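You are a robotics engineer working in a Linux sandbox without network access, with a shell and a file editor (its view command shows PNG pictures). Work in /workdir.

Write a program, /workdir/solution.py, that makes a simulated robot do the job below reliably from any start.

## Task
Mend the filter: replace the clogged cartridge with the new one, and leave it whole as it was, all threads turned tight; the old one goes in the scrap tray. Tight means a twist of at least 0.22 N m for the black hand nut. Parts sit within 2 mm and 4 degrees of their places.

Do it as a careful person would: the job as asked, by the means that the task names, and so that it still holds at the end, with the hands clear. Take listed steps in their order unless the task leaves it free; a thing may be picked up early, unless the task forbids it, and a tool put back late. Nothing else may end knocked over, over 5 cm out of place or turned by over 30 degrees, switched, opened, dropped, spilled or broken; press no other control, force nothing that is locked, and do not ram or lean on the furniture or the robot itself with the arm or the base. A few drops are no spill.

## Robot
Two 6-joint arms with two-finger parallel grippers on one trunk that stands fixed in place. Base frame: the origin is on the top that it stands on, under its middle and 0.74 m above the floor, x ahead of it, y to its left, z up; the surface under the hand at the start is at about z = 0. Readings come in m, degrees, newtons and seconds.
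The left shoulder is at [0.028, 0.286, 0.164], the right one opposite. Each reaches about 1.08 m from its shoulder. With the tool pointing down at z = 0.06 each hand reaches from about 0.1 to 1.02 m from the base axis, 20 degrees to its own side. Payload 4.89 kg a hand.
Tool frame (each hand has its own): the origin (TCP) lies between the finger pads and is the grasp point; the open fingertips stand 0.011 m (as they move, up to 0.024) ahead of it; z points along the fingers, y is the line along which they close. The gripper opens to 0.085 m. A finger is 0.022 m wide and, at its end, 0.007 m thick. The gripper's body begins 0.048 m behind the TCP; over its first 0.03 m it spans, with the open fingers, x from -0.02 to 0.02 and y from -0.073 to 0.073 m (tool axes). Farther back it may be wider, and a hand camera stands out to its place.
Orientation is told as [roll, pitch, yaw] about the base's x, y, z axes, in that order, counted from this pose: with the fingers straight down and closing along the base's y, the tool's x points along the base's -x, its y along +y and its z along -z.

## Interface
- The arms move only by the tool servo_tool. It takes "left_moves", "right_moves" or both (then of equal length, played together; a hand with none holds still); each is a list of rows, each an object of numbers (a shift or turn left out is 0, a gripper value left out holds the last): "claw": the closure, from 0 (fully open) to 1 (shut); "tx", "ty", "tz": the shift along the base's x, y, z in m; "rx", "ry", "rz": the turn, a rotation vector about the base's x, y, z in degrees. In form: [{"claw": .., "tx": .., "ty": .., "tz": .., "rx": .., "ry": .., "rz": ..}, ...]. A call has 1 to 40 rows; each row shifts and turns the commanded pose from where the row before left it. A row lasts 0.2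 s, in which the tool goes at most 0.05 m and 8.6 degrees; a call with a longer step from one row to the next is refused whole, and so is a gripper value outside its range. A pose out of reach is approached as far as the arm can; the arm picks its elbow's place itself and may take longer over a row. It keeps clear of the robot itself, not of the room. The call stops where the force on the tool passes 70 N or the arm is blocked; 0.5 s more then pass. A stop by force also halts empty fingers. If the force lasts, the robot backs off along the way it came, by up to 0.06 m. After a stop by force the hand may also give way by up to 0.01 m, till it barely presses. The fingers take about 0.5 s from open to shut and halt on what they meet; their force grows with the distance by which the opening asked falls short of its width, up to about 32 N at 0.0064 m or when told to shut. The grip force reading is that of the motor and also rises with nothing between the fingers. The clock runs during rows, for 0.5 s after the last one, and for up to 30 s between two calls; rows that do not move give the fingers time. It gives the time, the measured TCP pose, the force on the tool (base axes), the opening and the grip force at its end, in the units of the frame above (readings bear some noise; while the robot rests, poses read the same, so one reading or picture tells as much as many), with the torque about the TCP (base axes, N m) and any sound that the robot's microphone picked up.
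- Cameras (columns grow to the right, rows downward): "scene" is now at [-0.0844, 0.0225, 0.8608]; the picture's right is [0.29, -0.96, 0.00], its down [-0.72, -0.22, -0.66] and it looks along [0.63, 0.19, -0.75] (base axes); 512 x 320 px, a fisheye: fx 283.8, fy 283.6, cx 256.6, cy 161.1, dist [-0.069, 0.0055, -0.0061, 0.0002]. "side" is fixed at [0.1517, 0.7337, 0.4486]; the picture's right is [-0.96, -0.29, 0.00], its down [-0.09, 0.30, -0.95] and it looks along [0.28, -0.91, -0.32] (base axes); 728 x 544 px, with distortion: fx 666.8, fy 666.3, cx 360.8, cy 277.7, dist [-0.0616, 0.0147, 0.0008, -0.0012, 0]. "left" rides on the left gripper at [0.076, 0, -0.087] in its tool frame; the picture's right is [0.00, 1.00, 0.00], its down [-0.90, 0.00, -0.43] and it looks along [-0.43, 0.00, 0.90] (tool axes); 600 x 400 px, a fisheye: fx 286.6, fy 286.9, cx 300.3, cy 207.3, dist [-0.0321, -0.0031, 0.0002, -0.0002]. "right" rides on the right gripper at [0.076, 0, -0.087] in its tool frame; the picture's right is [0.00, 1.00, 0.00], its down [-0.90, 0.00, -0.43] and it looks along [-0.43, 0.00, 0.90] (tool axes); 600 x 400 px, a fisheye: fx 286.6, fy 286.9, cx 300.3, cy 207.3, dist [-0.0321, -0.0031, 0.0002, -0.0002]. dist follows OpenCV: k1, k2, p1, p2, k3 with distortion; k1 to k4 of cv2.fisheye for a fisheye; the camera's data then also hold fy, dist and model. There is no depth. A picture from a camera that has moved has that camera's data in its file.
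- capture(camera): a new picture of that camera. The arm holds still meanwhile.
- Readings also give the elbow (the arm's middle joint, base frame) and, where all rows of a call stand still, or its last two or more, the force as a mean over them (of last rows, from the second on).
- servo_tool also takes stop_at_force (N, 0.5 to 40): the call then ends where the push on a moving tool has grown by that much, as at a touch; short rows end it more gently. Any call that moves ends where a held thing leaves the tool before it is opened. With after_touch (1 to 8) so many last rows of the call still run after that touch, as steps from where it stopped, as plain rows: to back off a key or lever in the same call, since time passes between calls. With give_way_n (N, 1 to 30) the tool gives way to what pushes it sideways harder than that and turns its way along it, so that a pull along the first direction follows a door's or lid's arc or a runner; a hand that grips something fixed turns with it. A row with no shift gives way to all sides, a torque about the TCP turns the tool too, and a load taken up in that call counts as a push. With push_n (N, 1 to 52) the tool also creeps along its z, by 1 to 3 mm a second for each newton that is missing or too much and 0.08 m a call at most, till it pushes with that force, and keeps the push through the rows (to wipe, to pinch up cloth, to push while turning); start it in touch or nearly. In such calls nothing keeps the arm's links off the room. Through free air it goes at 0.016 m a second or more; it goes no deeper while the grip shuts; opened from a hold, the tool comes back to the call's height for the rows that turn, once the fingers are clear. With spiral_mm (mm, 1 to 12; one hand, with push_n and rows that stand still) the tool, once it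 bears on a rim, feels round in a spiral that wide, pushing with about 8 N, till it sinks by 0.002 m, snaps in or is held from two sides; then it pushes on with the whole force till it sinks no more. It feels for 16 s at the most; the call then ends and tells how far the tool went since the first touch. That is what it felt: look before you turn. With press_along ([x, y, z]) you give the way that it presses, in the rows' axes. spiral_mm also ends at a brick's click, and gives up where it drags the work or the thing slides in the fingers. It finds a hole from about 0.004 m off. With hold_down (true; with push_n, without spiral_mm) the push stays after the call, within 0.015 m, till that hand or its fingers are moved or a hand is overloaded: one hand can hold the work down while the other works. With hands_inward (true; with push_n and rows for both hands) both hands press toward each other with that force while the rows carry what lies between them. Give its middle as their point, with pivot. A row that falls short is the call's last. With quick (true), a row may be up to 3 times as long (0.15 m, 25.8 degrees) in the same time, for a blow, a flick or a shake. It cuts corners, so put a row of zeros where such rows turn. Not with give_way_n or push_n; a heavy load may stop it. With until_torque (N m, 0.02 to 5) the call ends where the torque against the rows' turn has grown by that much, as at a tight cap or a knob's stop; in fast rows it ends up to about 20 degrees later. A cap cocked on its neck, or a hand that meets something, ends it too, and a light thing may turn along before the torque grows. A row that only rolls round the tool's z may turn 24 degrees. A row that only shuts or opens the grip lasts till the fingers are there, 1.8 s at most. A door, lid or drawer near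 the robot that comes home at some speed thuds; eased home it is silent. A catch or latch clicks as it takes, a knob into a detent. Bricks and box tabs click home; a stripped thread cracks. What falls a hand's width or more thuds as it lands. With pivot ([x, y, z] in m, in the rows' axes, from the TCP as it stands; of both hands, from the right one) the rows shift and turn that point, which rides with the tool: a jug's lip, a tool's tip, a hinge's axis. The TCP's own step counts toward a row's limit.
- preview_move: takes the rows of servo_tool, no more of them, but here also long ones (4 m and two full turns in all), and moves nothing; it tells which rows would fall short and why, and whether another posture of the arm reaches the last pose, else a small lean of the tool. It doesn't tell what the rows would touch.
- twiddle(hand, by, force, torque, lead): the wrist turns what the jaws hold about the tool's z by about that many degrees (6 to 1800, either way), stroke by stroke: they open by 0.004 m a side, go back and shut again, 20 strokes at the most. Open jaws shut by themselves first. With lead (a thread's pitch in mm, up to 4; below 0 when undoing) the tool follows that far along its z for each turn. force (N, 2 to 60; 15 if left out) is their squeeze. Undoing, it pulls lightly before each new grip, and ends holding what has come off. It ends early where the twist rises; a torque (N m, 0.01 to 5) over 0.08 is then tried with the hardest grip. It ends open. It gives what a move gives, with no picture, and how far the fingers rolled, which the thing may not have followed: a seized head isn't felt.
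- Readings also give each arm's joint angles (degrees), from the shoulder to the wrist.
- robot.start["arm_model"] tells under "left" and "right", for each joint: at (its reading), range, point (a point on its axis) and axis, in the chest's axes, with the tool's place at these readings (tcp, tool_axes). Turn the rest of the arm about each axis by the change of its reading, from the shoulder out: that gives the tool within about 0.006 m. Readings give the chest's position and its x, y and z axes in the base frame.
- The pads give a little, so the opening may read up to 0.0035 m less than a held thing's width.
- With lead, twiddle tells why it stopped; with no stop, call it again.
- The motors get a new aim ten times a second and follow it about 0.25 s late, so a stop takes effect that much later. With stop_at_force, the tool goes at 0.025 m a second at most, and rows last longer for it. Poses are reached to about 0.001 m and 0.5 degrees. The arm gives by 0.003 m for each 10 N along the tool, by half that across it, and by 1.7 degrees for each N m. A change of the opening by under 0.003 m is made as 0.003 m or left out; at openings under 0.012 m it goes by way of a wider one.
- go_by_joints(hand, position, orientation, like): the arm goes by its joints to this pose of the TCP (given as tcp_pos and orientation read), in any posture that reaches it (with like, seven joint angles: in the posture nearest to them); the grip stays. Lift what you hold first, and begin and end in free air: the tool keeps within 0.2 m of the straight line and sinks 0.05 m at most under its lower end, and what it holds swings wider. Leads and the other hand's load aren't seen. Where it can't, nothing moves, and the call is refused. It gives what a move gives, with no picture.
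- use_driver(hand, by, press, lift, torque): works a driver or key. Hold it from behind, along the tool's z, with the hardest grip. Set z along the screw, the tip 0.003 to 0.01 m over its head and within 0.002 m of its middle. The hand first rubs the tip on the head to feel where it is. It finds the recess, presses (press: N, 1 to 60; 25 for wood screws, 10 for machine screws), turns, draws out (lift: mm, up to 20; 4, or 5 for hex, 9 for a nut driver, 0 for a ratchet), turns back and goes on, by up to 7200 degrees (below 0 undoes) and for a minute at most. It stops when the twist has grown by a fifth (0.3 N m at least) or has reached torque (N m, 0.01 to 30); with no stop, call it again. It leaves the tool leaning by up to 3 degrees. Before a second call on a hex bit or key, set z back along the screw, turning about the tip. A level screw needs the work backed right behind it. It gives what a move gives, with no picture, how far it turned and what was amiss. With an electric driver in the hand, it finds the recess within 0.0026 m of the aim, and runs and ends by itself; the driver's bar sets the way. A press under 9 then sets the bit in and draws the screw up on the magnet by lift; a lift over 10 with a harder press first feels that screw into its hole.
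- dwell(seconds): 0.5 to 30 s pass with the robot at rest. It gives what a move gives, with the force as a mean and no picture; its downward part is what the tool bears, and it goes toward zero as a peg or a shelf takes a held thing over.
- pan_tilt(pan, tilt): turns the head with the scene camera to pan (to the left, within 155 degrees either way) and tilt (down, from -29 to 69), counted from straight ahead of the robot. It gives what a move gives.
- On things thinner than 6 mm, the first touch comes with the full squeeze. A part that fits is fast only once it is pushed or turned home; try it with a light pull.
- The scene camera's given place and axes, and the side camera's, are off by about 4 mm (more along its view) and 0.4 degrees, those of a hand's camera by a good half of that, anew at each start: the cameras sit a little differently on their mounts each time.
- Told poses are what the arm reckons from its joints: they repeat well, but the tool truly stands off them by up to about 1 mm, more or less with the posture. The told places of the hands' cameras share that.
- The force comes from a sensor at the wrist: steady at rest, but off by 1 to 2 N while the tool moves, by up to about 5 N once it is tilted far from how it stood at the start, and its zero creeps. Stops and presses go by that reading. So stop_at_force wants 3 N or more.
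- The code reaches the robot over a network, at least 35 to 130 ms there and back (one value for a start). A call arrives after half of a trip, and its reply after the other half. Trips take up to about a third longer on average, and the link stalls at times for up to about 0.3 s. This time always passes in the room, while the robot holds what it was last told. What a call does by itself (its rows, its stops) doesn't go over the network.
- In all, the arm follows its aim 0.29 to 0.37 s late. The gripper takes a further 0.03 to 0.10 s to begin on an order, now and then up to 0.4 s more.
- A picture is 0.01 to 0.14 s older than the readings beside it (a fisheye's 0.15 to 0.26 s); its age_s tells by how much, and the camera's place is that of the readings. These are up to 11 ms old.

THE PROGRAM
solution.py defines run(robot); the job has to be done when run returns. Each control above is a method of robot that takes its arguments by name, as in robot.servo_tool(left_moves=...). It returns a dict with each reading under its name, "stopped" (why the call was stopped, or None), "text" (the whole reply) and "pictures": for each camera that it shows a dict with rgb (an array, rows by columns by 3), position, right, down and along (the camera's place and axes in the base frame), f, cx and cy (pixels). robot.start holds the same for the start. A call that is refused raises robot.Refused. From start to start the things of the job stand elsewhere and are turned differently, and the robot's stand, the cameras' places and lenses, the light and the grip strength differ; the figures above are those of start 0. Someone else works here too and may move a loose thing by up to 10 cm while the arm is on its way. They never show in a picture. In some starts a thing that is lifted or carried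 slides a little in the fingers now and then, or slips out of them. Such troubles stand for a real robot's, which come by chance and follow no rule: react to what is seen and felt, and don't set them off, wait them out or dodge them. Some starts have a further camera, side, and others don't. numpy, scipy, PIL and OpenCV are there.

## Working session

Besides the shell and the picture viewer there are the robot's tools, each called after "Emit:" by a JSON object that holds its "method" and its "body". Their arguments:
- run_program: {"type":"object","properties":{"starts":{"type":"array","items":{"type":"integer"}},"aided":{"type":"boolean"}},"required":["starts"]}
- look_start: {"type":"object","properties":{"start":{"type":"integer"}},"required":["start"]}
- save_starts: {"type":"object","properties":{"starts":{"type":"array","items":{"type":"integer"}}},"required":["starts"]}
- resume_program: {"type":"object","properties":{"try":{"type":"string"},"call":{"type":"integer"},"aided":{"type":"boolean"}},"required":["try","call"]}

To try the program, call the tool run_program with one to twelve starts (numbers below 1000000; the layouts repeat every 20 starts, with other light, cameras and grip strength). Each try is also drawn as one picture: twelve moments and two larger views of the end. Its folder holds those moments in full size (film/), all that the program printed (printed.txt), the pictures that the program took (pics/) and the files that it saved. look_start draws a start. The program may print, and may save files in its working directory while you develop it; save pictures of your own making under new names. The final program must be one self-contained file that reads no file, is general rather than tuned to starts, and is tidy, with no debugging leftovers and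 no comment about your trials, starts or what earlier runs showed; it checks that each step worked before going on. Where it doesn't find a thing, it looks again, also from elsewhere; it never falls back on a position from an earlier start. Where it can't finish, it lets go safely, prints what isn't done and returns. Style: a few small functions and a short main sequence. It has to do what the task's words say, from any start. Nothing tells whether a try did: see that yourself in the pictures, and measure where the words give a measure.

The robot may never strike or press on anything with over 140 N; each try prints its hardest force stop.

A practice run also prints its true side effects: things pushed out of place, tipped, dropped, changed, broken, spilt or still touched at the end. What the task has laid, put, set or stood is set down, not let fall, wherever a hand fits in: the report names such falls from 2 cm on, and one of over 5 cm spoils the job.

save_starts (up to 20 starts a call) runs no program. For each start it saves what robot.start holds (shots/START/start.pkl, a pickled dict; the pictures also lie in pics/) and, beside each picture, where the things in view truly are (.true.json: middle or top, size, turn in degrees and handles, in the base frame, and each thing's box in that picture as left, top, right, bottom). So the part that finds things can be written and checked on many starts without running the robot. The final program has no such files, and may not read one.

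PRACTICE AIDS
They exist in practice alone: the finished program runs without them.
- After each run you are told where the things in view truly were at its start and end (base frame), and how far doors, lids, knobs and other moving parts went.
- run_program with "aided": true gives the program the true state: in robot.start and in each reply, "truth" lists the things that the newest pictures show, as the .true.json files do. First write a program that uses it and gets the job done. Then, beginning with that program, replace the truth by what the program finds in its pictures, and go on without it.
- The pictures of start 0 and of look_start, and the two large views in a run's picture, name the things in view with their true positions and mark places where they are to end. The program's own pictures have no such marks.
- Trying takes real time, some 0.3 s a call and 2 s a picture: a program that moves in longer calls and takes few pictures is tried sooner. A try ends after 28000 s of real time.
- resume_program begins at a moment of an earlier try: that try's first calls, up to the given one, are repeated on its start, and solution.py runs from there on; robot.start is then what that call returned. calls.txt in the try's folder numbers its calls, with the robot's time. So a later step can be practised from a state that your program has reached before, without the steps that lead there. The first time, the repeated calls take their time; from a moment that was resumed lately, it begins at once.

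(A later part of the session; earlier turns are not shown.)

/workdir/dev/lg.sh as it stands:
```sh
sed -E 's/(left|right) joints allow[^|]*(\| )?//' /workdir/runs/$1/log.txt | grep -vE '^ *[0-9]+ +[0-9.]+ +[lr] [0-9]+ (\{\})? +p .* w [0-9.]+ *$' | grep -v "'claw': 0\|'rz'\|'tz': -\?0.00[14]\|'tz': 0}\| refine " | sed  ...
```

Emit:
{"method": "run_program", "body": {"starts": [203,205,206,208,212,213,214,215,216,218], "aided": true}}

```text
start 203: the program ran to its end; ended at 752 s after 396 calls; force stops 0; side effects: none; picture: runs/027_start203/film.png
truly, at the start (base frame, m): water filter head middle [0.264, 0.037, 0.076], turned -87.0 degrees; new cartridge middle [0.32, 0.246, 0.057], turned -22.0 degrees; clear filter bell middle [0.264, 0.037, 0.083], turned -87.0 degrees; black hand nut middle [0.264, 0.037, 0.144], turned -87.0 degrees; clogged cartridge middle [0.264, 0.037, 0.079], turned -87.0 degrees; scrap tray top [0.323, -0.19, 0.003], turned -84.0 degrees; water filter leaflet middle [0.552, 0.1, 0.133], turned -93.0 degrees; scrap tray middle [0.323, -0.19, 0.015], turned -84.0 degrees; small green board middle [0.289, 0.258, 0.005], turned -103.0 degrees
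truly, at the end (base frame, m): water filter head middle [0.264, 0.037, 0.076], turned -86.0 degrees; new cartridge middle [0.263, 0.037, 0.079], turned -107.0 degrees; clear filter bell middle [0.263, 0.037, 0.083], turned 128.0 degrees; black hand nut middle [0.264, 0.037, 0.145], turned -89.0 degrees; clogged cartridge middle [0.323, -0.189, 0.051], turned -90.0 degrees; scrap tray top [0.323, -0.19, 0.003], turned -84.0 degrees; water filter leaflet middle [0.552, 0.1, 0.133], turned -93.0 degrees; tall coffee glass middle [0.435, -0.57, 0.066], turned -90.0 degrees
The nut took a twist of 0.28 N m.
Setback: the nut is not tight enough yet.
The nut took a twist of 0.00 N m.
Setback: the nut is not tight enough yet.
The nut took a twist of 0.36 N m.
The filter is mended.

start 205: the program ran to its end; ended at 985 s after 520 calls; force stops 0; side effects: none; picture: runs/027_start205/film.png
truly, at the start (base frame, m): water filter head middle [0.332, 0.096, 0.076], turned -83.0 degrees; new cartridge middle [0.141, 0.197, 0.021], turned -12.0 degrees; clear filter bell middle [0.332, 0.096, 0.083], turned -83.0 degrees; black hand nut middle [0.332, 0.096, 0.144], turned -83.0 degrees; clogged cartridge middle [0.332, 0.096, 0.079], turned -83.0 degrees; scrap tray top [0.345, -0.083, 0.003], turned -95.0 degrees; water filter leaflet middle [0.608, 0.137, 0.133], turned -92.0 degrees; scrap tray middle [0.345, -0.083, 0.015], turned -95.0 degrees; small green board middle [0.34, 0.31, 0.005], turned -90.0 degrees
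truly, at the end (base frame, m): water filter head middle [0.332, 0.096, 0.076], turned -83.0 degrees; new cartridge middle [0.332, 0.096, 0.079], turned 141.0 degrees; clear filter bell middle [0.333, 0.096, 0.083], turned 102.0 degrees; black hand nut middle [0.332, 0.096, 0.145], turned -85.0 degrees; clogged cartridge middle [0.344, -0.083, 0.051], turned -90.0 degrees; scrap tray top [0.345, -0.083, 0.003], turned -95.0 degrees; tall coffee glass middle [0.485, -0.52, 0.066], turned -90.0 degrees; water filter leaflet middle [0.608, 0.137, 0.133], turned -92.0 degrees; glass holder middle [0.39, -0.497, 0.035], turned -90.0 degrees
Setback: the new cartridge slipped out of the fingers.
Setback: the new cartridge slipped out of the fingers.
Setback: the new cartridge slipped out of the fingers.
The nut took a twist of 0.30 N m.
The filter is mended.

start 206: the program ran to its end; ended at 690 s after 374 calls; force stops 0; side effects: none; picture: runs/027_start206/film.png
truly, at the start (base frame, m): water filter head middle [0.312, 0.042, 0.076], turned -126.0 degrees; new cartridge middle [0.314, 0.24, 0.057], turned -52.0 degrees; clear filter bell middle [0.312, 0.042, 0.083], turned -126.0 degrees; black hand nut middle [0.312, 0.042, 0.144], turned -126.0 degrees; clogged cartridge middle [0.312, 0.042, 0.079], turned -126.0 degrees; scrap tray top [0.351, -0.179, 0.003], turned -88.0 degrees; water filter leaflet middle [0.596, 0.123, 0.133], turned -82.0 degrees; scrap tray middle [0.351, -0.179, 0.015], turned -88.0 degrees; small green board middle [0.349, 0.256, 0.005], turned -77.0 degrees
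truly, at the end (base frame, m): water filter head middle [0.312, 0.042, 0.076], turned -125.0 degrees; new cartridge middle [0.312, 0.043, 0.079], turned -177.0 degrees; clear filter bell middle [0.311, 0.043, 0.083], turned 29.0 degrees; black hand nut middle [0.312, 0.042, 0.145], turned -100.0 degrees; clogged cartridge middle [0.35, -0.179, 0.051], turned -120.0 degrees; scrap tray top [0.351, -0.179, 0.003], turned -88.0 degrees; water filter leaflet middle [0.596, 0.123, 0.133], turned -82.0 degrees; tall coffee glass middle [0.485, -0.57, 0.066], turned -90.0 degrees
The nut took a twist of 0.31 N m.
The filter is mended.

start 208: the program ran to its end; ended at 1291 s after 897 calls; force stops 0; side effects: none; picture: runs/027_start208/film.png
truly, at the start (base frame, m): water filter head middle [0.411, 0.025, 0.076], turned -123.0 degrees; new cartridge middle [0.248, 0.099, 0.021], turned -4.0 degrees; clear filter bell middle [0.411, 0.025, 0.083], turned -123.0 degrees; black hand nut middle [0.411, 0.025, 0.144], turned -123.0 degrees; clogged cartridge middle [0.411, 0.025, 0.079], turned -123.0 degrees; scrap tray top [0.37, -0.205, 0.003], turned -107.0 degrees; water filter leaflet middle [0.618, 0.138, 0.133], turned -92.0 degrees; scrap tray middle [0.37, -0.205, 0.015], turned -107.0 degrees; tall coffee glass middle [0.485, -0.57, 0.066], turned -90.0 degrees; small green board middle [0.337, 0.252, 0.005], turned -96.0 degrees
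truly, at the end (base frame, m): water filter head middle [0.411, 0.025, 0.076], turned -123.0 degrees; new cartridge middle [0.41, 0.025, 0.079], turned -17.0 degrees; clear filter bell middle [0.411, 0.026, 0.083], turned 174.0 degrees; black hand nut middle [0.411, 0.025, 0.145], turned -5.0 degrees; clogged cartridge middle [0.37, -0.204, 0.051], turned -120.0 degrees; scrap tray top [0.37, -0.205, 0.003], turned -107.0 degrees; water filter leaflet middle [0.618, 0.138, 0.133], turned -92.0 degrees; tall coffee glass middle [0.485, -0.57, 0.066], turned -90.0 degrees
Setback: the nut slipped out of the fingers.
Setback: the nut slipped out of the fingers.
Setback: the nut slipped out of the fingers.
Setback: the bell slipped out of the fingers.
Setback: the left hand fell short of its aim.
Setback: the left hand fell short of its aim.
Setback: the left hand fell short of its aim.
Setback: the left hand fell short of its aim.
Setback: the left hand fell short of its aim.
Setback: the left hand fell short of its aim.
Setback: the left hand fell short of its aim.
Setback: the left hand fell short of its aim.
Setback: the new cartridge slipped out of the fingers.
The nut took a twist of 0.23 N m.
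Setback: the nut is not tight enough yet.
The nut took a twist of 0.37 N m.
The filter is mended.

start 212: the program ran to its end; ended at 814 s after 414 calls; force stops 0; side effects: none; picture: runs/027_start212/film.png
truly, at the start (base frame, m): water filter head middle [0.35, -0.048, 0.076], turned -111.0 degrees; new cartridge middle [0.241, 0.215, 0.057], turned -167.0 degrees; clear filter bell middle [0.35, -0.048, 0.083], turned -111.0 degrees; black hand nut middle [0.35, -0.048, 0.144], turned -111.0 degrees; clogged cartridge middle [0.35, -0.048, 0.079], turned -111.0 degrees; scrap tray top [0.317, -0.247, 0.003], turned -82.0 degrees; water filter leaflet middle [0.553, 0.056, 0.133], turned -86.0 degrees; small green board middle [0.319, 0.228, 0.005], turned -104.0 degrees; scrap tray middle [0.317, -0.247, 0.015], turned -82.0 degrees
truly, at the end (base frame, m): water filter head middle [0.35, -0.048, 0.076], turned -111.0 degrees; new cartridge middle [0.35, -0.047, 0.079], turned 113.0 degrees; clear filter bell middle [0.35, -0.047, 0.083], turned 44.0 degrees; black hand nut middle [0.35, -0.048, 0.145], turned -56.0 degrees; clogged cartridge middle [0.317, -0.246, 0.051], turned -90.0 degrees; scrap tray top [0.317, -0.247, 0.003], turned -82.0 degrees
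Setback: the bell is no longer under the hand.
The nut took a twist of 0.26 N m.
Setback: the nut is not tight enough yet.
The nut took a twist of 0.00 N m.
Setback: the nut is not tight enough yet.
The nut took a twist of 0.28 N m.
Setback: the nut is not tight enough yet.
The nut took a twist of 0.36 N m.
The filter is mended.

start 213: the program ran to its end; ended at 715 s after 377 calls; force stops 0; side effects: none; picture: runs/027_start213/film.png
truly, at the start (base frame, m): water filter head middle [0.19, 0.033, 0.076], turned -96.0 degrees; new cartridge middle [0.371, 0.191, 0.057], turned 32.0 degrees; clear filter bell middle [0.19, 0.033, 0.083], turned -96.0 degrees; black hand nut middle [0.19, 0.033, 0.144], turned -96.0 degrees; clogged cartridge middle [0.19, 0.033, 0.079], turned -96.0 degrees; scrap tray top [0.333, -0.181, 0.003], turned -103.0 degrees; water filter leaflet middle [0.559, 0.087, 0.133], turned -86.0 degrees; scrap tray middle [0.333, -0.181, 0.015], turned -103.0 degrees
truly, at the end (base frame, m): water filter head middle [0.19, 0.033, 0.076], turned -96.0 degrees; new cartridge middle [0.19, 0.033, 0.079], turned -64.0 degrees; clear filter bell middle [0.19, 0.033, 0.083], turned 85.0 degrees; black hand nut middle [0.19, 0.033, 0.145], turned 9.0 degrees; clogged cartridge middle [0.333, -0.18, 0.051], turned -90.0 degrees; scrap tray top [0.333, -0.181, 0.003], turned -103.0 degrees; water filter leaflet middle [0.559, 0.087, 0.133], turned -86.0 degrees; tall coffee glass middle [0.435, -0.57, 0.066], turned -90.0 degrees
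The nut took a twist of 0.31 N m.
The filter is mended.

start 214: the program ran to its end; ended at 893 s after 463 calls; force stops 0; side effects: none; picture: runs/027_start214/film.png
truly, at the start (base frame, m): water filter head middle [0.339, -0.053, 0.076], turned -67.0 degrees; new cartridge middle [0.284, 0.135, 0.057], turned -38.0 degrees; clear filter bell middle [0.339, -0.053, 0.083], turned -67.0 degrees; black hand nut middle [0.339, -0.053, 0.144], turned -67.0 degrees; clogged cartridge middle [0.339, -0.053, 0.079], turned -67.0 degrees; scrap tray top [0.338, -0.28, 0.003], turned -76.0 degrees; water filter leaflet middle [0.606, -0.032, 0.133], turned -91.0 degrees; small green board middle [0.354, 0.156, 0.005], turned -89.0 degrees; tall coffee glass middle [0.485, -0.67, 0.066], turned -90.0 degrees
truly, at the end (base frame, m): water filter head middle [0.339, -0.053, 0.076], turned -67.0 degrees; new cartridge middle [0.339, -0.053, 0.079], turned 15.0 degrees; clear filter bell middle [0.338, -0.053, 0.083], turned -154.0 degrees; black hand nut middle [0.339, -0.053, 0.145], turned 152.0 degrees; clogged cartridge middle [0.337, -0.279, 0.051], turned -60.0 degrees; scrap tray top [0.338, -0.28, 0.003], turned -76.0 degrees
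truly, parts that move: cake box back wall turns from 90 (shut) to 0 (open) degrees: -0 at the start, -0 to -0 on the way, -0 at the end; cake box left back ear turns from 90 (shut) to 0 (open) degrees: 0 at the start, 0 to 0 on the way, 0 at the end; cake box left lid wing turns from 90 (shut) to 0 (open) degrees: 0 at the start, 0 to 0 on the way, 0 at the end; cake box right back ear turns from 90 (shut) to 0 (open) degrees: 0 at the start, 0 to 0 on the way, 0 at the end; cake box lid turns from 90 (shut) to 0 (open) degrees: 0 at the start, 0 to 0 on the way, 0 at the end; cake box right lid wing turns from 90 (shut) to 0 (open) degrees: 0 at the start, 0 to 0 on the way, 0 at the end; cake box lid flap turns from 90 (shut) to 0 (open) degrees: 0 at the start, 0 to 0 on the way, 0 at the end
Setback: the bell slipped out of the fingers.
The nut took a twist of 0.34 N m.
The filter is mended.

start 215: the program ran to its end; ended at 695 s after 354 calls; force stops 0; side effects: none; picture: runs/027_start215/film.png
truly, at the start (base frame, m): water filter head middle [0.238, 0.026, 0.076], turned -106.0 degrees; new cartridge middle [0.275, 0.244, 0.057], turned -152.0 degrees; clear filter bell middle [0.238, 0.026, 0.083], turned -106.0 degrees; black hand nut middle [0.238, 0.026, 0.144], turned -106.0 degrees; clogged cartridge middle [0.238, 0.026, 0.079], turned -106.0 degrees; scrap tray top [0.349, -0.176, 0.003], turned -110.0 degrees; water filter leaflet middle [0.599, 0.094, 0.133], turned -89.0 degrees; scrap tray middle [0.349, -0.176, 0.015], turned -110.0 degrees; small green board middle [0.328, 0.253, 0.005], turned -67.0 degrees
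truly, at the end (base frame, m): water filter head middle [0.239, 0.026, 0.076], turned -105.0 degrees; new cartridge middle [0.238, 0.026, 0.079], turned 102.0 degrees; clear filter bell middle [0.238, 0.025, 0.083], turned 77.0 degrees; black hand nut middle [0.239, 0.026, 0.145], turned 19.0 degrees; clogged cartridge middle [0.349, -0.175, 0.051], turned -90.0 degrees; scrap tray top [0.349, -0.176, 0.003], turned -110.0 degrees; tall coffee glass middle [0.485, -0.57, 0.066], turned -90.0 degrees; water filter leaflet middle [0.599, 0.094, 0.133], turned -89.0 degrees
The nut took a twist of 0.32 N m.
The filter is mended.

start 216: the program ran to its end; ended at 765 s after 405 calls; force stops 0; side effects: none; picture: runs/027_start216/film.png
truly, at the start (base frame, m): water filter head middle [0.334, 0.105, 0.076], turned -59.0 degrees; new cartridge middle [0.329, 0.267, 0.057], turned 68.0 degrees; clear filter bell middle [0.334, 0.105, 0.083], turned -59.0 degrees; black hand nut middle [0.334, 0.105, 0.144], turned -59.0 degrees; clogged cartridge middle [0.334, 0.105, 0.079], turned -59.0 degrees; scrap tray top [0.333, -0.152, 0.003], turned -102.0 degrees; water filter leaflet middle [0.555, 0.097, 0.133], turned -93.0 degrees; scrap tray middle [0.333, -0.152, 0.015], turned -102.0 degrees
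truly, at the end (base frame, m): water filter head middle [0.333, 0.105, 0.076], turned -59.0 degrees; new cartridge middle [0.333, 0.105, 0.079], turned 12.0 degrees; clear filter bell middle [0.334, 0.104, 0.083], turned 175.0 degrees; black hand nut middle [0.333, 0.105, 0.145], turned 165.0 degrees; clogged cartridge middle [0.332, -0.151, 0.051], turned -61.0 degrees; scrap tray top [0.333, -0.152, 0.003], turned -102.0 degrees; tall coffee glass middle [0.435, -0.52, 0.066], turned -90.0 degrees; water filter leaflet middle [0.555, 0.097, 0.133], turned -93.0 degrees
The nut took a twist of 0.13 N m.
Setback: the nut is not tight enough yet.
The nut took a twist of 0.25 N m.
Setback: the nut is not tight enough yet.
The nut took a twist of 0.00 N m.
Setback: the nut is not tight enough yet.
The nut took a twist of 0.32 N m.
The filter is mended.

start 218: the program ran to its end; ended at 716 s after 360 calls; force stops 0; side effects: none; picture: runs/027_start218/film.png
truly, at the start (base frame, m): water filter head middle [0.144, -0.033, 0.076], turned -58.0 degrees; new cartridge middle [0.344, 0.158, 0.057], turned -109.0 degrees; clear filter bell middle [0.144, -0.033, 0.083], turned -58.0 degrees; black hand nut middle [0.144, -0.033, 0.144], turned -58.0 degrees; clogged cartridge middle [0.144, -0.033, 0.079], turned -58.0 degrees; scrap tray top [0.333, -0.239, 0.003], turned -88.0 degrees; water filter leaflet middle [0.545, 0.046, 0.133], turned -90.0 degrees; tall coffee glass middle [0.435, -0.62, 0.066], turned -90.0 degrees; small green board middle [0.301, 0.191, 0.005], turned -106.0 degrees; scrap tray middle [0.333, -0.239, 0.015], turned -88.0 degrees
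truly, at the end (base frame, m): water filter head middle [0.144, -0.032, 0.076], turned -58.0 degrees; new cartridge middle [0.143, -0.032, 0.079], turned 74.0 degrees; clear filter bell middle [0.144, -0.032, 0.083], turned -177.0 degrees; black hand nut middle [0.144, -0.032, 0.145], turned 161.0 degrees; clogged cartridge middle [0.33, -0.241, 0.051], turned -60.0 degrees; scrap tray top [0.333, -0.239, 0.003], turned -88.0 degrees
The nut took a twist of 0.32 N m.
The filter is mended.
```

```bash
cd /workdir && ls && ls dev && ls runs | tail -15 && sh dev/lg.sh 027_start208 | head -300
```

```text
dev
mk.sh
pics
runs
shots
solution.py
start0
tr.py
base.py
bell.pkl
ctl.py
ctl_010.py
ctl_015.py
ctl_016.py
ctl_017.py
ctl_018.py
ctl_019.py
ctl_021.py
ctl_025.py
drop.py
e1.py
e2.py
e3.py
e4.py
e5.py
e6.py
ed.py
hooks.py
lg.sh
m1.py
m2.py
m3.py
m4.py
m5.py
m6.py
m7.py
mont.py
off.py
t1.py
t2.py
v1.py
v2.py
v3.py
v4.py
v4t.py
v5.py
v6.py
v7.py
v8.py
v9.py
vis.py
vis_010.py
vis_015.py
vis_016.py
vis_017.py
vis_018.py
vis_019.py
x1.py
x_plan.py
x_tight.py
026_start28
026_start3
026_start6
026_start7
026_start9
027_start203
027_start205
027_start206
027_start208
027_start212
027_start213
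027_start214
027_start215
027_start216
027_start218
 0 0.0 > prepare
 2 5.7 > change_arms
 3 7.4 > calibrate
 3 7.4 > over_filter
 3 7.4 > survey
 9 17.0 leaflet 0 [0.618, 0.138, 0.133]
 9 17.0 match filter head 0.90 [407.6 23.4 10.0] ax (147, 0) ERR [ -3.4 -1.6 -66.0] tilt 0
 9 17.0 match filter head 0.75 [327.0 75.9 10.0] ax (-33, 0) ERR [-84.0 50.9 -66.0] tilt 0
 9 17.0 match filter head 0.55 [403.6 10.9 10.0] ax (131, 0) ERR [ -7.4 -14.1 -66.0] tilt 0
 9 17.0 match filter head 0.56 [419.2 41.4 10.0] ax (147, 0) ERR [ 8.2 16.4 -66.0] tilt 0
 9 17.0 search filter head 3 1.5s
 12 23.3 match label 0.99 [407.6 24.3 10.0] ax (146, 0) ERR [ -3.4 -0.7 -66.0] tilt 0
 30 47.1 cal share 0.96 [410.2 24.9 144.5] ERR [-0.8 -0.1 0.5] tilt 0
 30 47.1 match label 1.00 [410.2 24.2 10.0] ax (146, 0) ERR [ -0.8 -0.8 -66.0] tilt 0
 30 47.1 mount [-0.3 2.7 -1.3 -0.9 -2.9 -1.4] bias [-0.05, 0.7]
 30 47.1 > change_arms
 31 52.1 > calibrate
 31 52.1 > over_filter
 34 57.3 match label 1.00 [411.5 23.7 10.0] ax (146, 0) ERR [ 0.5 -1.3 -66.0] tilt 0
 52 81.4 cal share 0.92 [410.4 26.0 144.5] ERR [-0.6 1.0 0.5] tilt 0
 52 81.4 match label 1.00 [411.0 26.4 10.0] ax (147, 0) ERR [ -0.0 1.4 -66.0] tilt 0
 52 81.4 mount [ 0.6 -1.1 -1.3 -1.4 -2.5 -0.7] bias [-0.54, -0.37]
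 52 81.4 > locate new cartridge
 52 81.4 > survey
 58 90.5 leaflet 0 None
 58 90.5 match new cartridge 0.13 [ 28.4 -100.4 51.2] ERR [-219.6 -199.4 30.2] tilt 90
 58 90.5 match new cartridge 0.19 [ 34.0 -269.9 50.7] ERR [-214.0 -368.9 29.7] tilt 90
 58 90.5 match new cartridge 0.08 [ 22.8 -292.4 51.0] ERR [-225.2 -391.4 30.0] tilt 90
 58 90.5 match new cartridge 0.25 [ 21.1 288.7 50.6] ERR [-226.9 189.7 29.6] tilt 90
 58 90.5 match new cartridge 0.86 [247.8 101.1 21.4] ax (85, 1) ERR [-0.2 2.1 0.4] tilt 90
 58 90.5 match new cartridge 0.83 [248.8 100.9 21.3] ax (84, 0) ERR [0.8 1.9 0.3] tilt 90
 58 90.5 match new cartridge 0.39 [238.6 11.0 25.5] ax (83, -6) ERR [ -9.4 -88.0 4.5] tilt 90
 58 90.5 match new cartridge 0.32 [254.9 188.5 24.2] ax (85, 0) ERR [ 6.9 89.5 3.2] tilt 90
 58 90.5 match new cartridge 0.83 [249.5 101.3 23.8] ax (83, 7) ERR [1.5 2.3 2.8] tilt 90
 58 90.5 match new cartridge 0.61 [246.7 98.9 27.1] ax (-96, 12) ERR [-1.3 -0.1 6.1] tilt 90
 58 90.5 match new cartridge 0.32 [420.6 71.9 38.7] ax (-24, 21) ERR [172.6 -27.1 17.7] tilt 90
 58 90.5 match new cartridge 0.36 [251.1 192.4 41.1] ax (89, 22) ERR [ 3.1 93.4 20.1] tilt 90
 58 90.5 search new cartridge 1 5.8s
 61 101.1 match new cartridge 0.94 [248.8 100.2 21.1] ax (86, 2) ERR [0.8 1.2 0.1] tilt 90
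 61 101.1 > remove nut
 61 101.1 > take_off nut
 61 101.1 > over_filter
 64 105.1 match label 1.00 [410.6 26.0 10.0] ax (146, 0) ERR [ -0.4 1.0 -66.0] tilt 0
 64 105.1 > probe nut
 64 105.1 > touch nut
 67 111.5 l 13 saf4 p [410.7 25.1 178.9] [0.0, 0.2, -33.4] F [0.0, -0.1, 1.0] w 0.0252 TOUCH
 69 113.8 > unscrew
 71 120.3 l 9 saf6 p [410.4 26.2 160.2] [-0.2, -0.1, 170.5] F [0.2, -0.2, 0.4] w 0.0592 
 72 121.4 l 1 {'claw': 1} p [410.1 25.4 160.6] [0.0, -0.1, 170.4] F [0.6, -4.0, 0.2] w 0.0377 
 77 133.8 l 1 saf6 p [409.3 26.3 161.5] [0.4, 0.3, 170.5] F [-0.2, 0.3, -0.1] w 0.0592 
 78 134.8 l 1 {'claw': 1} p [409.3 25.8 161.8] [0.3, 0.3, 170.5] F [0.4, 0.5, -0.1] w 0.0372 
 82 143.8 l 1 saf6 p [409.8 26.2 162.6] [0.2, 0.1, 170.5] F [0.1, 0.2, 0.2] w 0.0601 
 83 145.1 l 1 {'claw': 1} p [409.8 25.9 162.9] [0.2, 0.1, 170.5] F [0.2, -0.1, 0.4] w 0.0379 
 87 154.0 l 1 saf6 p [410.3 26.2 164.2] [-0.1, 0.0, 170.4] F [0.0, 0.0, -0.1] w 0.0596 
 88 155.7 l 1 {'claw': 1} p [410.2 25.7 164.5] [0.4, 0.1, 170.4] F [0.4, -0.3, 0.2] w 0.0368 
 92 164.6 l 1 saf6 p [410.2 25.9 164.2] [0.0, 0.0, 170.6] F [-0.3, 0.3, 0.0] w 0.0596 
 93 166.2 l 1 {'claw': 1} p [410.1 25.4 164.6] [0.0, 0.0, 170.5] F [-0.2, 0.2, 0.2] w 0.0377 
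 97 175.2 l 1 saf6 p [409.7 26.1 165.5] [0.0, 0.0, 170.4] F [0.3, 0.0, 0.1] w 0.0596 
 98 176.8 l 1 {'claw': 1} p [410.4 25.6 166.7] [0.1, 0.0, 170.5] F [-0.3, 0.4, 2.6] w 0.0377 
 102 185.7 l 1 saf6 p [410.2 24.7 167.2] [0.0, 0.2, 170.6] F [0.1, 0.0, -0.1] w 0.0592 
 103 186.8 l 1 {'claw': 1} p [410.1 25.3 167.2] [-0.1, 0.2, 170.6] F [0.9, 2.1, 0.8] w 0.0372 
 107 195.9 l 1 saf6 p [410.2 25.4 168.1] [0.2, 0.1, 170.3] F [0.1, 0.2, 0.2] w 0.0601 
 108 197.5 l 1 {'claw': 1} p [410.2 25.4 168.2] [0.2, 0.1, 170.3] F [-0.1, -0.2, 0.2] w 0.0379 
 111 203.0 l 3 {'tz': 0.003} p [410.2 26.0 172.2] [0.1, -0.2, 122.0] F [0.0, 0.2, -0.8] w 0.0379 
 112 203.9 l 1 {'claw': 1} p [410.3 26.0 172.2] [0.1, -0.2, 122.0] F [-0.1, 0.1, -0.8] w 0.0379 
 113 205.6 > set_down nut
 115 205.6 preview: (row 7: joint 6 at its end (1 is at the shoulder); short by 0.001 m an
 118 210.2 l 28 saf6 p [259.5 -40.0 173.1] [-0.2, -0.2, 90.2] F [0.2, 0.4, -0.1] w 0.0 heard: thud | the held thing left the tool; the commanded pose is now the measured one
 118 210.2 !! Trouble('the nut slipped out of the fingers') [259.5 -40.0 173.1 -0.2 -0.2 90.2] 
 118 210.2 > recover
 122 215.7 > remove nut
 122 215.7 > stand_up nut
 122 215.7 > locate nut
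 122 215.7 > survey
 128 225.0 leaflet 0 None
 128 225.0 match nut 0.00 [267.7 51.6 5.1]
 128 225.0 match nut 0.57 [397.3 76.2 15.2]
 128 225.0 match nut 0.00 [ 439.7 -166.5 13.4]
 128 225.0 match nut 0.00 [ 306.4 -240.2 16.9]
 128 225.0 match nut 0.98 [267.8 51.6 10.5] ax (0, -90)
 128 225.0 match nut 0.00 [276.1 156.3 23.1] ax (0, -90)
 128 225.0 match nut 0.00 [255.4 159.4 12.2] ax (0, -90)
 128 225.0 match nut 0.00 [363.8 17.4 19.1] ax (0, -90)
 128 225.0 match nut 0.70 [266.0 53.4 12.7] ax (-66, 0)
 128 225.0 match nut 0.55 [265.4 60.5 29.3] ax (93, -2)
 128 225.0 match nut 0.59 [268.6 48.1 12.1] ax (115, -1)
 128 225.0 match nut 0.61 [261.5 48.8 8.5] ax (23, -1)
 128 225.0 search nut 3 13.1s
 131 242.3 match nut 0.95 [267.9 51.0 11.6] ax (0, -90)
 132 242.3 > take_up nut
 135 255.2 l 30 saf6 p [291.9 8.6 51.2] [-0.2, 55.1, -60.0] F [0.4, 0.4, -1.2] w 0.054 
 137 256.1 match nut 0.91 [268.5 50.1 11.7] ax (0, -90)
 139 260.5 l 9 saf6 p [274.2 40.3 28.0] [-0.2, 55.0, -60.0] F [0.9, 0.4, -1.4] w 0.054 
 141 261.4 match nut 0.85 [268.1 50.6 11.2] ax (0, -90)
 142 263.3 l 1 {'claw': 1} p [274.1 40.1 28.1] [-0.2, 55.1, -60.5] F [0.8, 0.3, -1.0] w 0.0368 
 144 265.1 l 10 p [285.3 19.8 74.6] [-0.1, 54.9, -60.5] F [0.3, 0.4, -1.7] w 0.0 the held thing left the tool; the commanded pose is now the measured one
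 144 265.1 !! Trouble('the nut slipped out of the fingers') [285.3 19.8 74.6 -0.1 54.9 -60.5] 
 144 265.1 > recover
 148 270.8 > remove nut
 148 270.8 > stand_up nut
 148 270.8 > locate nut
 148 270.8 > survey
 154 281.4 leaflet 0 None
 154 281.4 match nut 0.00 [266.2 48.9 5.0]
 154 281.4 match nut 0.46 [360.7 13.6 11.4]
 154 281.4 match nut 0.46 [397.8 72.5 13.6]
 154 281.4 match nut 0.48 [270.1 75.9 16.2]
 154 281.4 match nut 0.95 [266.5 48.3 10.2] ax (0, -90)
 154 281.4 match nut 0.00 [364.4 19.0 18.8] ax (0, -90)
 154 281.4 match nut 0.00 [353.9 -7.8 16.0] ax (0, -90)
 154 281.4 match nut 0.00 [277.6 94.8 18.3] ax (0, -90)
 154 281.4 match nut 0.57 [277.3 51.9 11.6] ax (-176, 0)
 154 281.4 match nut 0.70 [269.3 51.4 11.1] ax (8, -1)
 154 281.4 match nut 0.70 [265.9 46.9 8.9] ax (-118, 0)
 154 281.4 match nut 0.61 [266.3 62.1 25.4] ax (91, -1)
 154 281.4 search nut 5 12.2s
 157 297.8 match nut 0.94 [266.6 47.3 11.3] ax (0, -90)
 158 297.8 > take_up nut
 161 310.4 l 30 saf6 p [290.8 4.8 51.3] [0.0, 54.9, -60.3] F [0.7, 0.5, -1.6] w 0.0545 
 163 311.3 match nut 0.88 [266.8 46.9 11.1] ax (0, -90)
 165 315.6 l 9 saf6 p [272.0 36.9 25.2] [-0.7, 55.2, -60.3] F [0.6, 0.1, -1.6] w 0.0545 
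 167 316.5 match nut 0.84 [266.6 46.7 11.1] ax (0, -90)
 168 318.4 l 1 {'claw': 1} p [272.1 37.4 25.3] [-0.6, 55.2, -60.3] F [0.8, 0.2, -1.6] w 0.0377 
 170 321.2 > set_down nut
 176 336.0 l 28 saf6 p [253.6 -52.7 61.3] [0.0, -34.7, 60.1] F [0.9, 0.5, -1.7] w 0.0372 
 178 336.9 hold nut [0.85, 0.86, 0.83, 0.21, 0.21, 0.89, 0.92, 0.91, 0.31, 0.37] [ 5.2 0.0 -17.4] [47.0 0.0] -> [ 6.7 0.5 -16.7] [47.0 0.0] | [260.7 -39.4 51.0] ax (60, 0) ERR [-0.3 0.6 -0.0] tilt 91
 180 341.6 l 15 saf4 p [252.8 -53.2 29.1] [0.0, -34.7, 60.1] F [0.5, 0.0, -1.4] w 0.0372 TOUCH
 183 345.3 > locate nut
 186 350.6 match nut 0.86 [259.3 -38.9 17.6] ax (60, -1) ERR [-0.7 1.1 -1.4] tilt 90
 187 350.6 > take_up nut
 190 362.1 l 27 saf6 p [284.4 3.4 64.9] [0.1, 45.2, 59.8] F [0.0, 0.4, 1.3] w 0.0545 
 192 362.9 match nut 0.78 [258.9 -39.5 19.2] ax (60, 1) ERR [-1.1 0.5 0.2] tilt 90
 194 367.5 l 10 saf6 p [268.1 -23.7 33.1] [0.1, 45.1, 59.8] F [-0.1, 0.4, 1.3] w 0.0545 
 196 368.4 match nut 0.73 [259.2 -39.8 18.9] ax (61, 2) ERR [-0.8 0.2 -0.1] tilt 90
 197 370.3 l 1 {'claw': 1} p [268.2 -23.5 33.4] [0.0, 45.1, 59.8] F [-0.4, 0.6, 1.1] w 0.0368 
 199 372.8 l 10 p [290.2 15.4 107.2] [-0.2, 45.3, 59.8] F [-0.2, 0.5, 1.2] w 0.0 the held thing left the tool; the commanded pose is now the measured one
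 199 372.8 !! Trouble('the nut slipped out of the fingers') [290.2 15.4 107.2 -0.2 45.3 59.8] 
 199 372.8 > recover
 203 378.1 > remove nut
 203 378.1 > stand_up nut
 203 378.1 > locate nut
 203 378.1 > survey
 209 388.1 leaflet 0 None
 209 388.1 match nut 1.00 [257.7 -48.6 9.1] ERR [-0.3 2.4 -1.9] tilt 0
 209 388.1 match nut 0.56 [399.8 75.8 13.7] ERR [141.8 126.8 2.7] tilt 0
 209 388.1 match nut 0.51 [270.6 73.2 16.6] ERR [ 12.6 124.2 5.6] tilt 0
 209 388.1 match nut 0.42 [357.3 12.2 15.5] ERR [99.3 63.2 4.5] tilt 0
 209 388.1 match nut 0.00 [278.2 90.7 15.3] ax (0, -90) ERR [ 20.2 141.7 4.3] tilt 0
 209 388.1 match nut 0.00 [271.6 159.5 20.6] ax (0, -90) ERR [ 13.6 210.5 9.6] tilt 0
 209 388.1 match nut 0.00 [378.6 7.3 7.7] ax (0, -90) ERR [120.6 58.3 -3.3] tilt 0
 209 388.1 match nut 0.00 [257.9 -48.6 15.8] ax (0, -90) ERR [-0.1 2.4 4.8] tilt 0
 209 388.1 match nut 0.58 [258.5 -48.6 13.6] ax (169, 1) ERR [0.5 2.4 2.6] tilt 0
 209 388.1 match nut 0.60 [257.1 -50.8 14.7] ax (75, 0) ERR [-0.9 0.2 3.7] tilt 0
 209 388.1 match nut 0.60 [259.8 -43.1 13.6] ax (-109, 0) ERR [1.8 7.9 2.6] tilt 0
 209 388.1 match nut 0.56 [257.0 -48.2 12.9] ax (-11, -2) ERR [-1.0 2.8 1.9] tilt 0
 209 388.1 search nut 4 12.9s
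 212 405.3 match nut 1.00 [258.1 -49.0 9.4] ERR [ 0.1 2.0 -1.6] tilt 0
 213 405.3 > remove bell
 213 405.3 > take_off bell
 213 405.3 > over_filter
 216 409.6 match label 1.00 [410.8 26.4 10.0] ax (146, 0) ERR [ -0.2 1.4 -66.0] tilt 0
 216 409.6 > probe bell
 216 409.6 > touch bell
 218 413.0 l 4 saf6 p [409.5 26.0 182.0] [0.0, 0.1, -33.3] F [0.0, 0.0, 0.0] w 0.0853 
 220 417.6 l 12 saf4 p [410.3 25.6 158.0] [0.1, -0.3, -33.3] F [0.3, 0.0, 1.0] w 0.0256 TOUCH
 224 425.2 l 14 saf6 p [410.8 25.5 117.1] [0.0, 0.2, -33.3] F [0.1, -0.1, 0.3] w 0.0848 
 225 427.0 l 1 {'claw': 1} p [410.8 25.6 117.4] [0.0, 0.1, -33.3] F [0.2, 0.0, 0.3] w 0.058 
 226 428.7 > set_down bell
 229 432.9 l 17 p [ 200.8 -141.2 213.4] [0.2, 0.2, -30.0] F [-0.2, -0.1, 0.3] w 0.0 heard: thud | the held thing left the tool; the commanded pose is now the measured one
 229 432.9 !! Trouble('the bell slipped out of the fingers') [ 200.8 -141.2 213.4 0.2 0.2 -30.0] 
 229 432.9 > recover
 233 438.4 > remove bell
 233 438.4 > stand_up bell
 233 438.4 > locate bell
 233 438.4 > survey
 239 446.3 leaflet 0 None
 239 446.3 match bell 0.60 [ 136.3 -188.4 57.3] ERR [14.3 28.6 28.3] tilt 90
 239 446.3 match bell 0.50 [358.5 8.3 55.8] ERR [236.5 225.3 26.8] tilt 90
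 239 446.3 match bell 0.48 [ 120.4 -217.7 56.6] ERR [-1.6 -0.7 27.6] tilt 90
 239 446.3 match bell 0.42 [ 141.4 -168.9 54.5] ERR [19.4 48.1 25.5] tilt 90
 239 446.3 match bell 0.59 [ 137.2 -187.7 57.9] ax (0, -90) ERR [15.2 29.3 28.9] tilt 90
 239 446.3 match bell 0.44 [ 106.7 -244.2 49.8] ax (0, -90) ERR [-15.3 -27.2 20.8] tilt 90
 239 446.3 match bell 0.37 [269.0 196.0 53.3] ax (0, -90) ERR [147.0 413.0 24.3] tilt 90
 239 446.3 match bell 0.44 [ 121.8 -215.3 54.4] ax (0, -90) ERR [-0.2 1.7 25.4] tilt 90
 239 446.3 match bell 0.77 [ 120.0 -218.3 26.7] ax (-119, 4) ERR [-2.0 -1.3 -2.3] tilt 90
 239 446.3 match bell 0.57 [ 119.8 -218.7 26.4] ax (62, 0) ERR [-2.2 -1.7 -2.6] tilt 90
 239 446.3 match bell 0.55 [369.6 22.8 30.4] ax (54, -2) ERR [247.6 239.8 1.4] tilt 90
 239 446.3 match bell 0.47 [413.1 -38.5 31.0] ax (-82, -2) ERR [291.1 178.5 2.0] tilt 90
 239 446.3 search bell 7 15.2s
 242 468.4 match bell 0.90 [ 121.2 -216.7 28.8] ax (-119, 0) ERR [-0.8 0.3 -0.2] tilt 90
 243 468.4 preview: (row 3: the arm would meet the other arm; short by 0.042 m and 11.0 de
   ... 5 previews
 247 468.4 > change_arms
 248 475.2 > drag bell
 249 475.2 preview: (row 9: the arm would meet the robot's body; short by 0.027 m and 0.0 
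   ... 4 previews
 255 477.4 r 1 {'claw': 1.0} p [ 549.8 -359.7 420.5] [0.2, 0.2, -8.7] F [0.5, 0.3, -0.7] w 0.0 
 257 487.0 r 20 saf6 p [ 117.3 -221.4 99.9] [-0.1, -0.1, -90.0] F [0.5, 0.1, 0.8] w 0.0 
 258 489.6 r 13 saf4 p [ 118.3 -222.0 80.8] [-0.1, -0.1, -90.0] F [0.4, 0.3, 0.8] w 0.0 TOUCH
 259 493.5 r 16 saf15 p [ 132.4 -197.0 80.7] [-0.1, -0.1, -90.0] F [-0.1, -2.0, 6.7] w 0.0 
 262 497.8 > locate bell
 266 508.3 match bell 0.84 [ 130.7 -201.5 28.6] ax (-120, 0) ERR [-0.3 -0.5 0.6] tilt 90
 269 511.1 match bell 0.84 [ 131.0 -201.6 28.6] ax (-120, 0) ERR [-0.0 -0.6 0.6] tilt 90
 269 511.1 > change_arms
 271 517.8 preview: (row 9: the arm would meet the other arm; short by 0.052 m and 3.0 deg
   ... 5 previews
 275 517.8 > drag bell
 276 517.8 preview: (row 9: the arm would meet the other arm; short by 0.051 m and 1.0 deg
   ... 34 previews
 309 517.8 > change_arms
 313 525.4 r 1 {'claw': 1.0} p [ 549.9 -360.7 419.4] [0.3, 0.2, -8.7] F [0.3, 0.4, -0.5] w 0.0 
 315 535.0 r 20 saf6 p [ 126.7 -207.5 98.5] [-0.1, -0.2, 0.1] F [0.5, 0.1, 0.5] w 0.0 
 316 537.5 r 12 saf4 p [ 127.0 -207.2 80.6] [0.0, 0.3, 0.1] F [1.1, 0.0, 1.7] w 0.0 TOUCH
 317 541.3 r 16 saf15 p [ 141.1 -182.0 80.7] [-0.1, 0.2, 0.0] F [-0.8, -2.2, 6.8] w 0.0 
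 320 545.6 > locate bell
 323 553.2 match bell 0.54 [ 133.7 -190.8 27.5] ax (-119, 1) ERR [ -6.3 -10.8 -0.5] tilt 90
 326 556.0 match bell 0.76 [ 140.4 -181.0 29.4] ax (-119, 0) ERR [ 0.4 -1.0 1.4] tilt 90
 329 558.8 match bell 0.75 [ 140.0 -180.5 29.1] ax (-119, 0) ERR [-0.0 -0.5 1.1] tilt 90
 329 558.8 > change_arms
 331 565.6 preview: (row 9: the arm would meet the other arm; short by 0.028 m and 2.0 deg
   ... 4 previews
 335 565.6 > take_up bell
 338 579.1 l 25 saf6 p [ 153.9 -152.6 77.1] [-0.1, 0.3, -118.6] F [0.0, -0.1, 0.3] w 0.0743 
 340 580.0 match bell 0.82 [ 139.1 -180.6 27.8] ax (-119, 0) ERR [-0.9 -0.6 -0.2] tilt 90
 342 584.4 l 9 saf6 p [ 154.6 -153.6 34.0] [0.0, -0.1, -119.1] F [0.4, 0.4, 0.2] w 0.0743 
 344 585.3 match bell 0.77 [ 139.0 -180.4 28.1] ax (-119, 0) ERR [-1.0 -0.4 0.1] tilt 90
 345 587.2 l 1 {'claw': 1} p [ 154.3 -153.7 33.1] [0.0, -0.1, -119.1] F [0.2, 0.2, 0.0] w 0.0568 
 347 589.8 l 9 p [ 156.1 -150.1 141.5] [-0.1, 1.1, -119.1] F [6.9, 9.9, -3.7] w 0.0568 the right upper arm leant on something, up to 13 N
 347 589.8 !! Trouble('the left hand fell short of its aim') [ 156.1 -150.1 141.5 -0.1 1.1 -119.1] 
 347 589.8 > recover
 348 591.5 l 5 {} p [ 156.0 -150.1 141.6] [0.0, 1.2, -119.0] F [6.9, 10.6, -3.1] w 0.0568 the right upper arm leant on something, up to 12 N
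 348 591.5 > set_down bell
 354 591.5 preview: (row 3: the arm would meet the other arm; short by 0.03 m and 13.0 deg
   ... 2 previews
 359 596.6 l 16 p [ 171.8 -128.0 76.3] [0.0, -1.0, -30.1] F [0.0, -0.4, -0.7] w 0.0568 the right upper arm leant on something, up to 17 N
 359 596.6 !! Trouble('the left hand fell short of its aim') [ 171.8 -128.0 76.3 0.0 -1.0 -30.1] 
 359 596.6 > recover
 360 598.3 > set_down bell
 365 598.3 preview: (row 5: the arm would meet the other arm; short by 0.009 m and 19.0 de
   ... 3 previews
 373 611.3 l 27 saf6 p [ 201.0 -172.3 67.6] [0.1, -0.2, 90.2] F [0.4, -0.5, 0.6] w 0.0568 TOUCH
 373 611.3 !! Trouble('the left hand fell short of its aim') [ 201.0 -172.3 67.6 0.1 -0.2 90.2] 
 373 611.3 > recover
 374 613.0 > set_down bell
 375 613.0 preview: (row 5: the arm would meet the other arm; short by 0.038 m and 0.0 deg
   ... 4 previews
 390 627.0 l 27 saf6 p [ 184.4 -113.3 67.3] [0.2, -0.1, -60.5] F [0.1, 0.3, -0.4] w 0.0568 TOUCH
 390 627.0 !! Trouble('the left hand fell short of its aim') [ 184.4 -113.3 67.3 0.2 -0.1 -60.5] 
 390 627.0 > recover
 391 628.6 > set_down bell
 397 628.6 preview: (row 6: the arm would meet the other arm; short by 0.002 m and 3.0 deg
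   ... 9 previews
 418 634.4 l 2 saf6 p [ 204.2 -113.5 67.2] [-0.1, -0.1, -59.9] F [0.4, 0.0, -0.8] w 0.0568 TOUCH
 418 634.4 !! Trouble('the left hand fell short of its aim') [ 204.2 -113.5 67.2 -0.1 -0.1 -59.9] 
 418 634.4 > recover
 419 636.1 > set_down bell
 423 636.1 preview: (row 7: the arm would meet the other arm; short by 0.002 m and 18.0 de
   ... 10 previews
 449 651.9 l 27 saf6 p [ 219.9 -170.6 67.3] [0.1, 0.0, 89.9] F [0.0, 0.1, -1.0] w 0.0568 TOUCH
 449 651.9 !! Trouble('the left hand fell short of its aim') [ 219.9 -170.6 67.3 0.1 0.0 89.9] 
 449 651.9 > recover
 450 653.6 > set_down bell
 451 653.6 preview: (row 5: the arm would meet the other arm; short by 0.038 m and 0.0 deg
   ... 13 previews
 485 666.4 l 27 saf6 p [ 179.8 -151.3 67.5] [0.1, 0.1, 89.9] F [-0.1, 0.0, -1.0] w 0.0568 TOUCH
 485 666.4 !! Trouble('the left hand fell short of its aim') [ 179.8 -151.3 67.5 0.1 0.1 89.9] 
 485 666.4 > recover
 486 668.0 > set_down bell
 487 668.0 preview: (row 2: the arm would meet the other arm; short by 0.004 m and 7.0 deg
   ... 45 previews
 563 685.3 l 27 saf6 p [ 200.1 -150.6 66.6] [0.1, 0.0, 89.9] F [0.2, -0.6, 0.7] w 0.0568 TOUCH
 565 686.1 hold bell [0.24, 0.32, 0.33, 0.25, 0.27, 0.27, 0.63, 0.44, 0.33, 0.23] [30.7 -0.0 -4.8] [57.3 -0.0] -> [ 29.6 0.3 -18.5] [50.4 -0.1] | [ 199.8 -121.0 48.1] ax (90, -28) ERR [-0.2 2.0 -0.9] tilt 119
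 567 691.4 l 15 saf4 p [ 200.2 -155.2 31.5] [-0.2, -28.5, 89.9] F [0.4, 0.4, -1.8] w 0.0568 TOUCH
 569 694.0 l 4 p [ 200.0 -170.9 61.3] [-0.2, -28.5, 89.9] F [0.4, 0.1, -1.2] w 0.0771 left hand out of reach, approached as far as the arm can: row 4 (row 4: the arm would meet the other arm; short by 0.011 m and 0.0 degrees)
 570 695.0 > remove bell
 570 695.0 > stand_up bell
 570 695.0 > locate bell
 571 695.9 l 40 p [ 200.1 -171.2 62.2] [-0.2, -28.5, 89.9] F [0.6, 0.0, -1.5] w 0.0853 left hand out of reach, approached as far as the arm can: row 1 (row 1: the arm would meet the other arm; short by 0.026 m and 0.0 degrees)
 572 696.8 l 10 p [ 200.4 -169.9 63.1] [-0.1, -28.5, 85.0] F [0.4, 0.2, -1.1] w 0.0848 left hand out of reach, approached as far as the arm can: row 1 (row 1: the arm would meet the other arm; short by 0.001 m and 3.0 degrees)
 574 697.8 match bell 0.81 [ 200.1 -119.7 28.2] ax (90, 0) ERR [0.1 2.3 0.2] tilt 90
 575 697.8 preview: (row 1: the arm would meet the other arm; short by 0.022 m and 0.0 deg
   ... 8 previews
 582 697.8 > change_arms
 583 700.0 l 36 p [ 200.9 -169.9 107.6] [-0.1, -28.4, 85.0] F [0.6, 0.2, -1.1] w 0.0848 left hand out of reach, approached as far as the arm can: row 2 (row 2: the arm would meet the other arm; short by 0.009 m and 0.0 degrees)
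 583 700.0 !! Trouble('the left hand fell short of its aim') [ 200.9 -169.9 107.6 -0.1 -28.4 85.0] 
 583 700.0 > recover
 585 701.8 l 3 p [ 200.9 -169.9 107.5] [-0.1, -28.5, 85.0] F [0.8, 0.4, -1.5] w 0.0848 left hand out of reach, approached as far as the arm can: row 1 (row 1: the arm would meet the other arm; short by 0.015 m and 0.0 degrees)
 586 702.7 > remove bell
 586 702.7 > stand_up bell
 586 702.7 > locate bell
 587 703.5 l 40 p [ 200.9 -170.0 107.5] [-0.1, -28.5, 85.0] F [0.8, 0.4, -1.2] w 0.0848 left hand out of reach, approached as far as the arm can: row 1 (row 1: the arm would meet the other arm; short by 0.023 m and 0.0 degrees)
 588 704.6 l 9 p [ 201.6 -169.0 109.0] [-0.1, -28.5, 78.7] F [0.6, 0.1, -1.1] w 0.0853 left hand out of reach, approached as far as the arm can: row 2 (row 2: the arm would meet the other arm; short by 0.002 m and 8.0 degrees)
 590 705.5 match bell 0.86 [ 199.7 -119.8 28.5] ax (90, 0) ERR [-0.3 2.2 0.5] tilt 90
 591 705.5 > take_up bell
 594 718.6 l 28 saf6 p [200.1 -64.6 61.0] [0.1, 54.8, 90.2] F [0.6, 1.1, 1.4] w 0.0741 
 596 719.5 match bell 0.75 [ 199.2 -121.3 27.4] ax (89, 0) ERR [-0.8 0.7 -0.6] tilt 90
 598 724.1 l 10 saf6 p [ 199.5 -103.2 32.4] [0.1, 54.8, 90.1] F [0.6, 0.7, 1.2] w 0.0741 
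 600 725.0 match bell 0.71 [ 199.5 -121.0 27.7] ax (90, -1) ERR [-0.5 1.0 -0.3] tilt 90
 601 726.9 l 1 {'claw': 1} p [ 199.4 -103.0 32.7] [0.0, 54.8, 90.1] F [0.4, 1.2, 0.7] w 0.0568 
 603 729.7 > set_down bell
```

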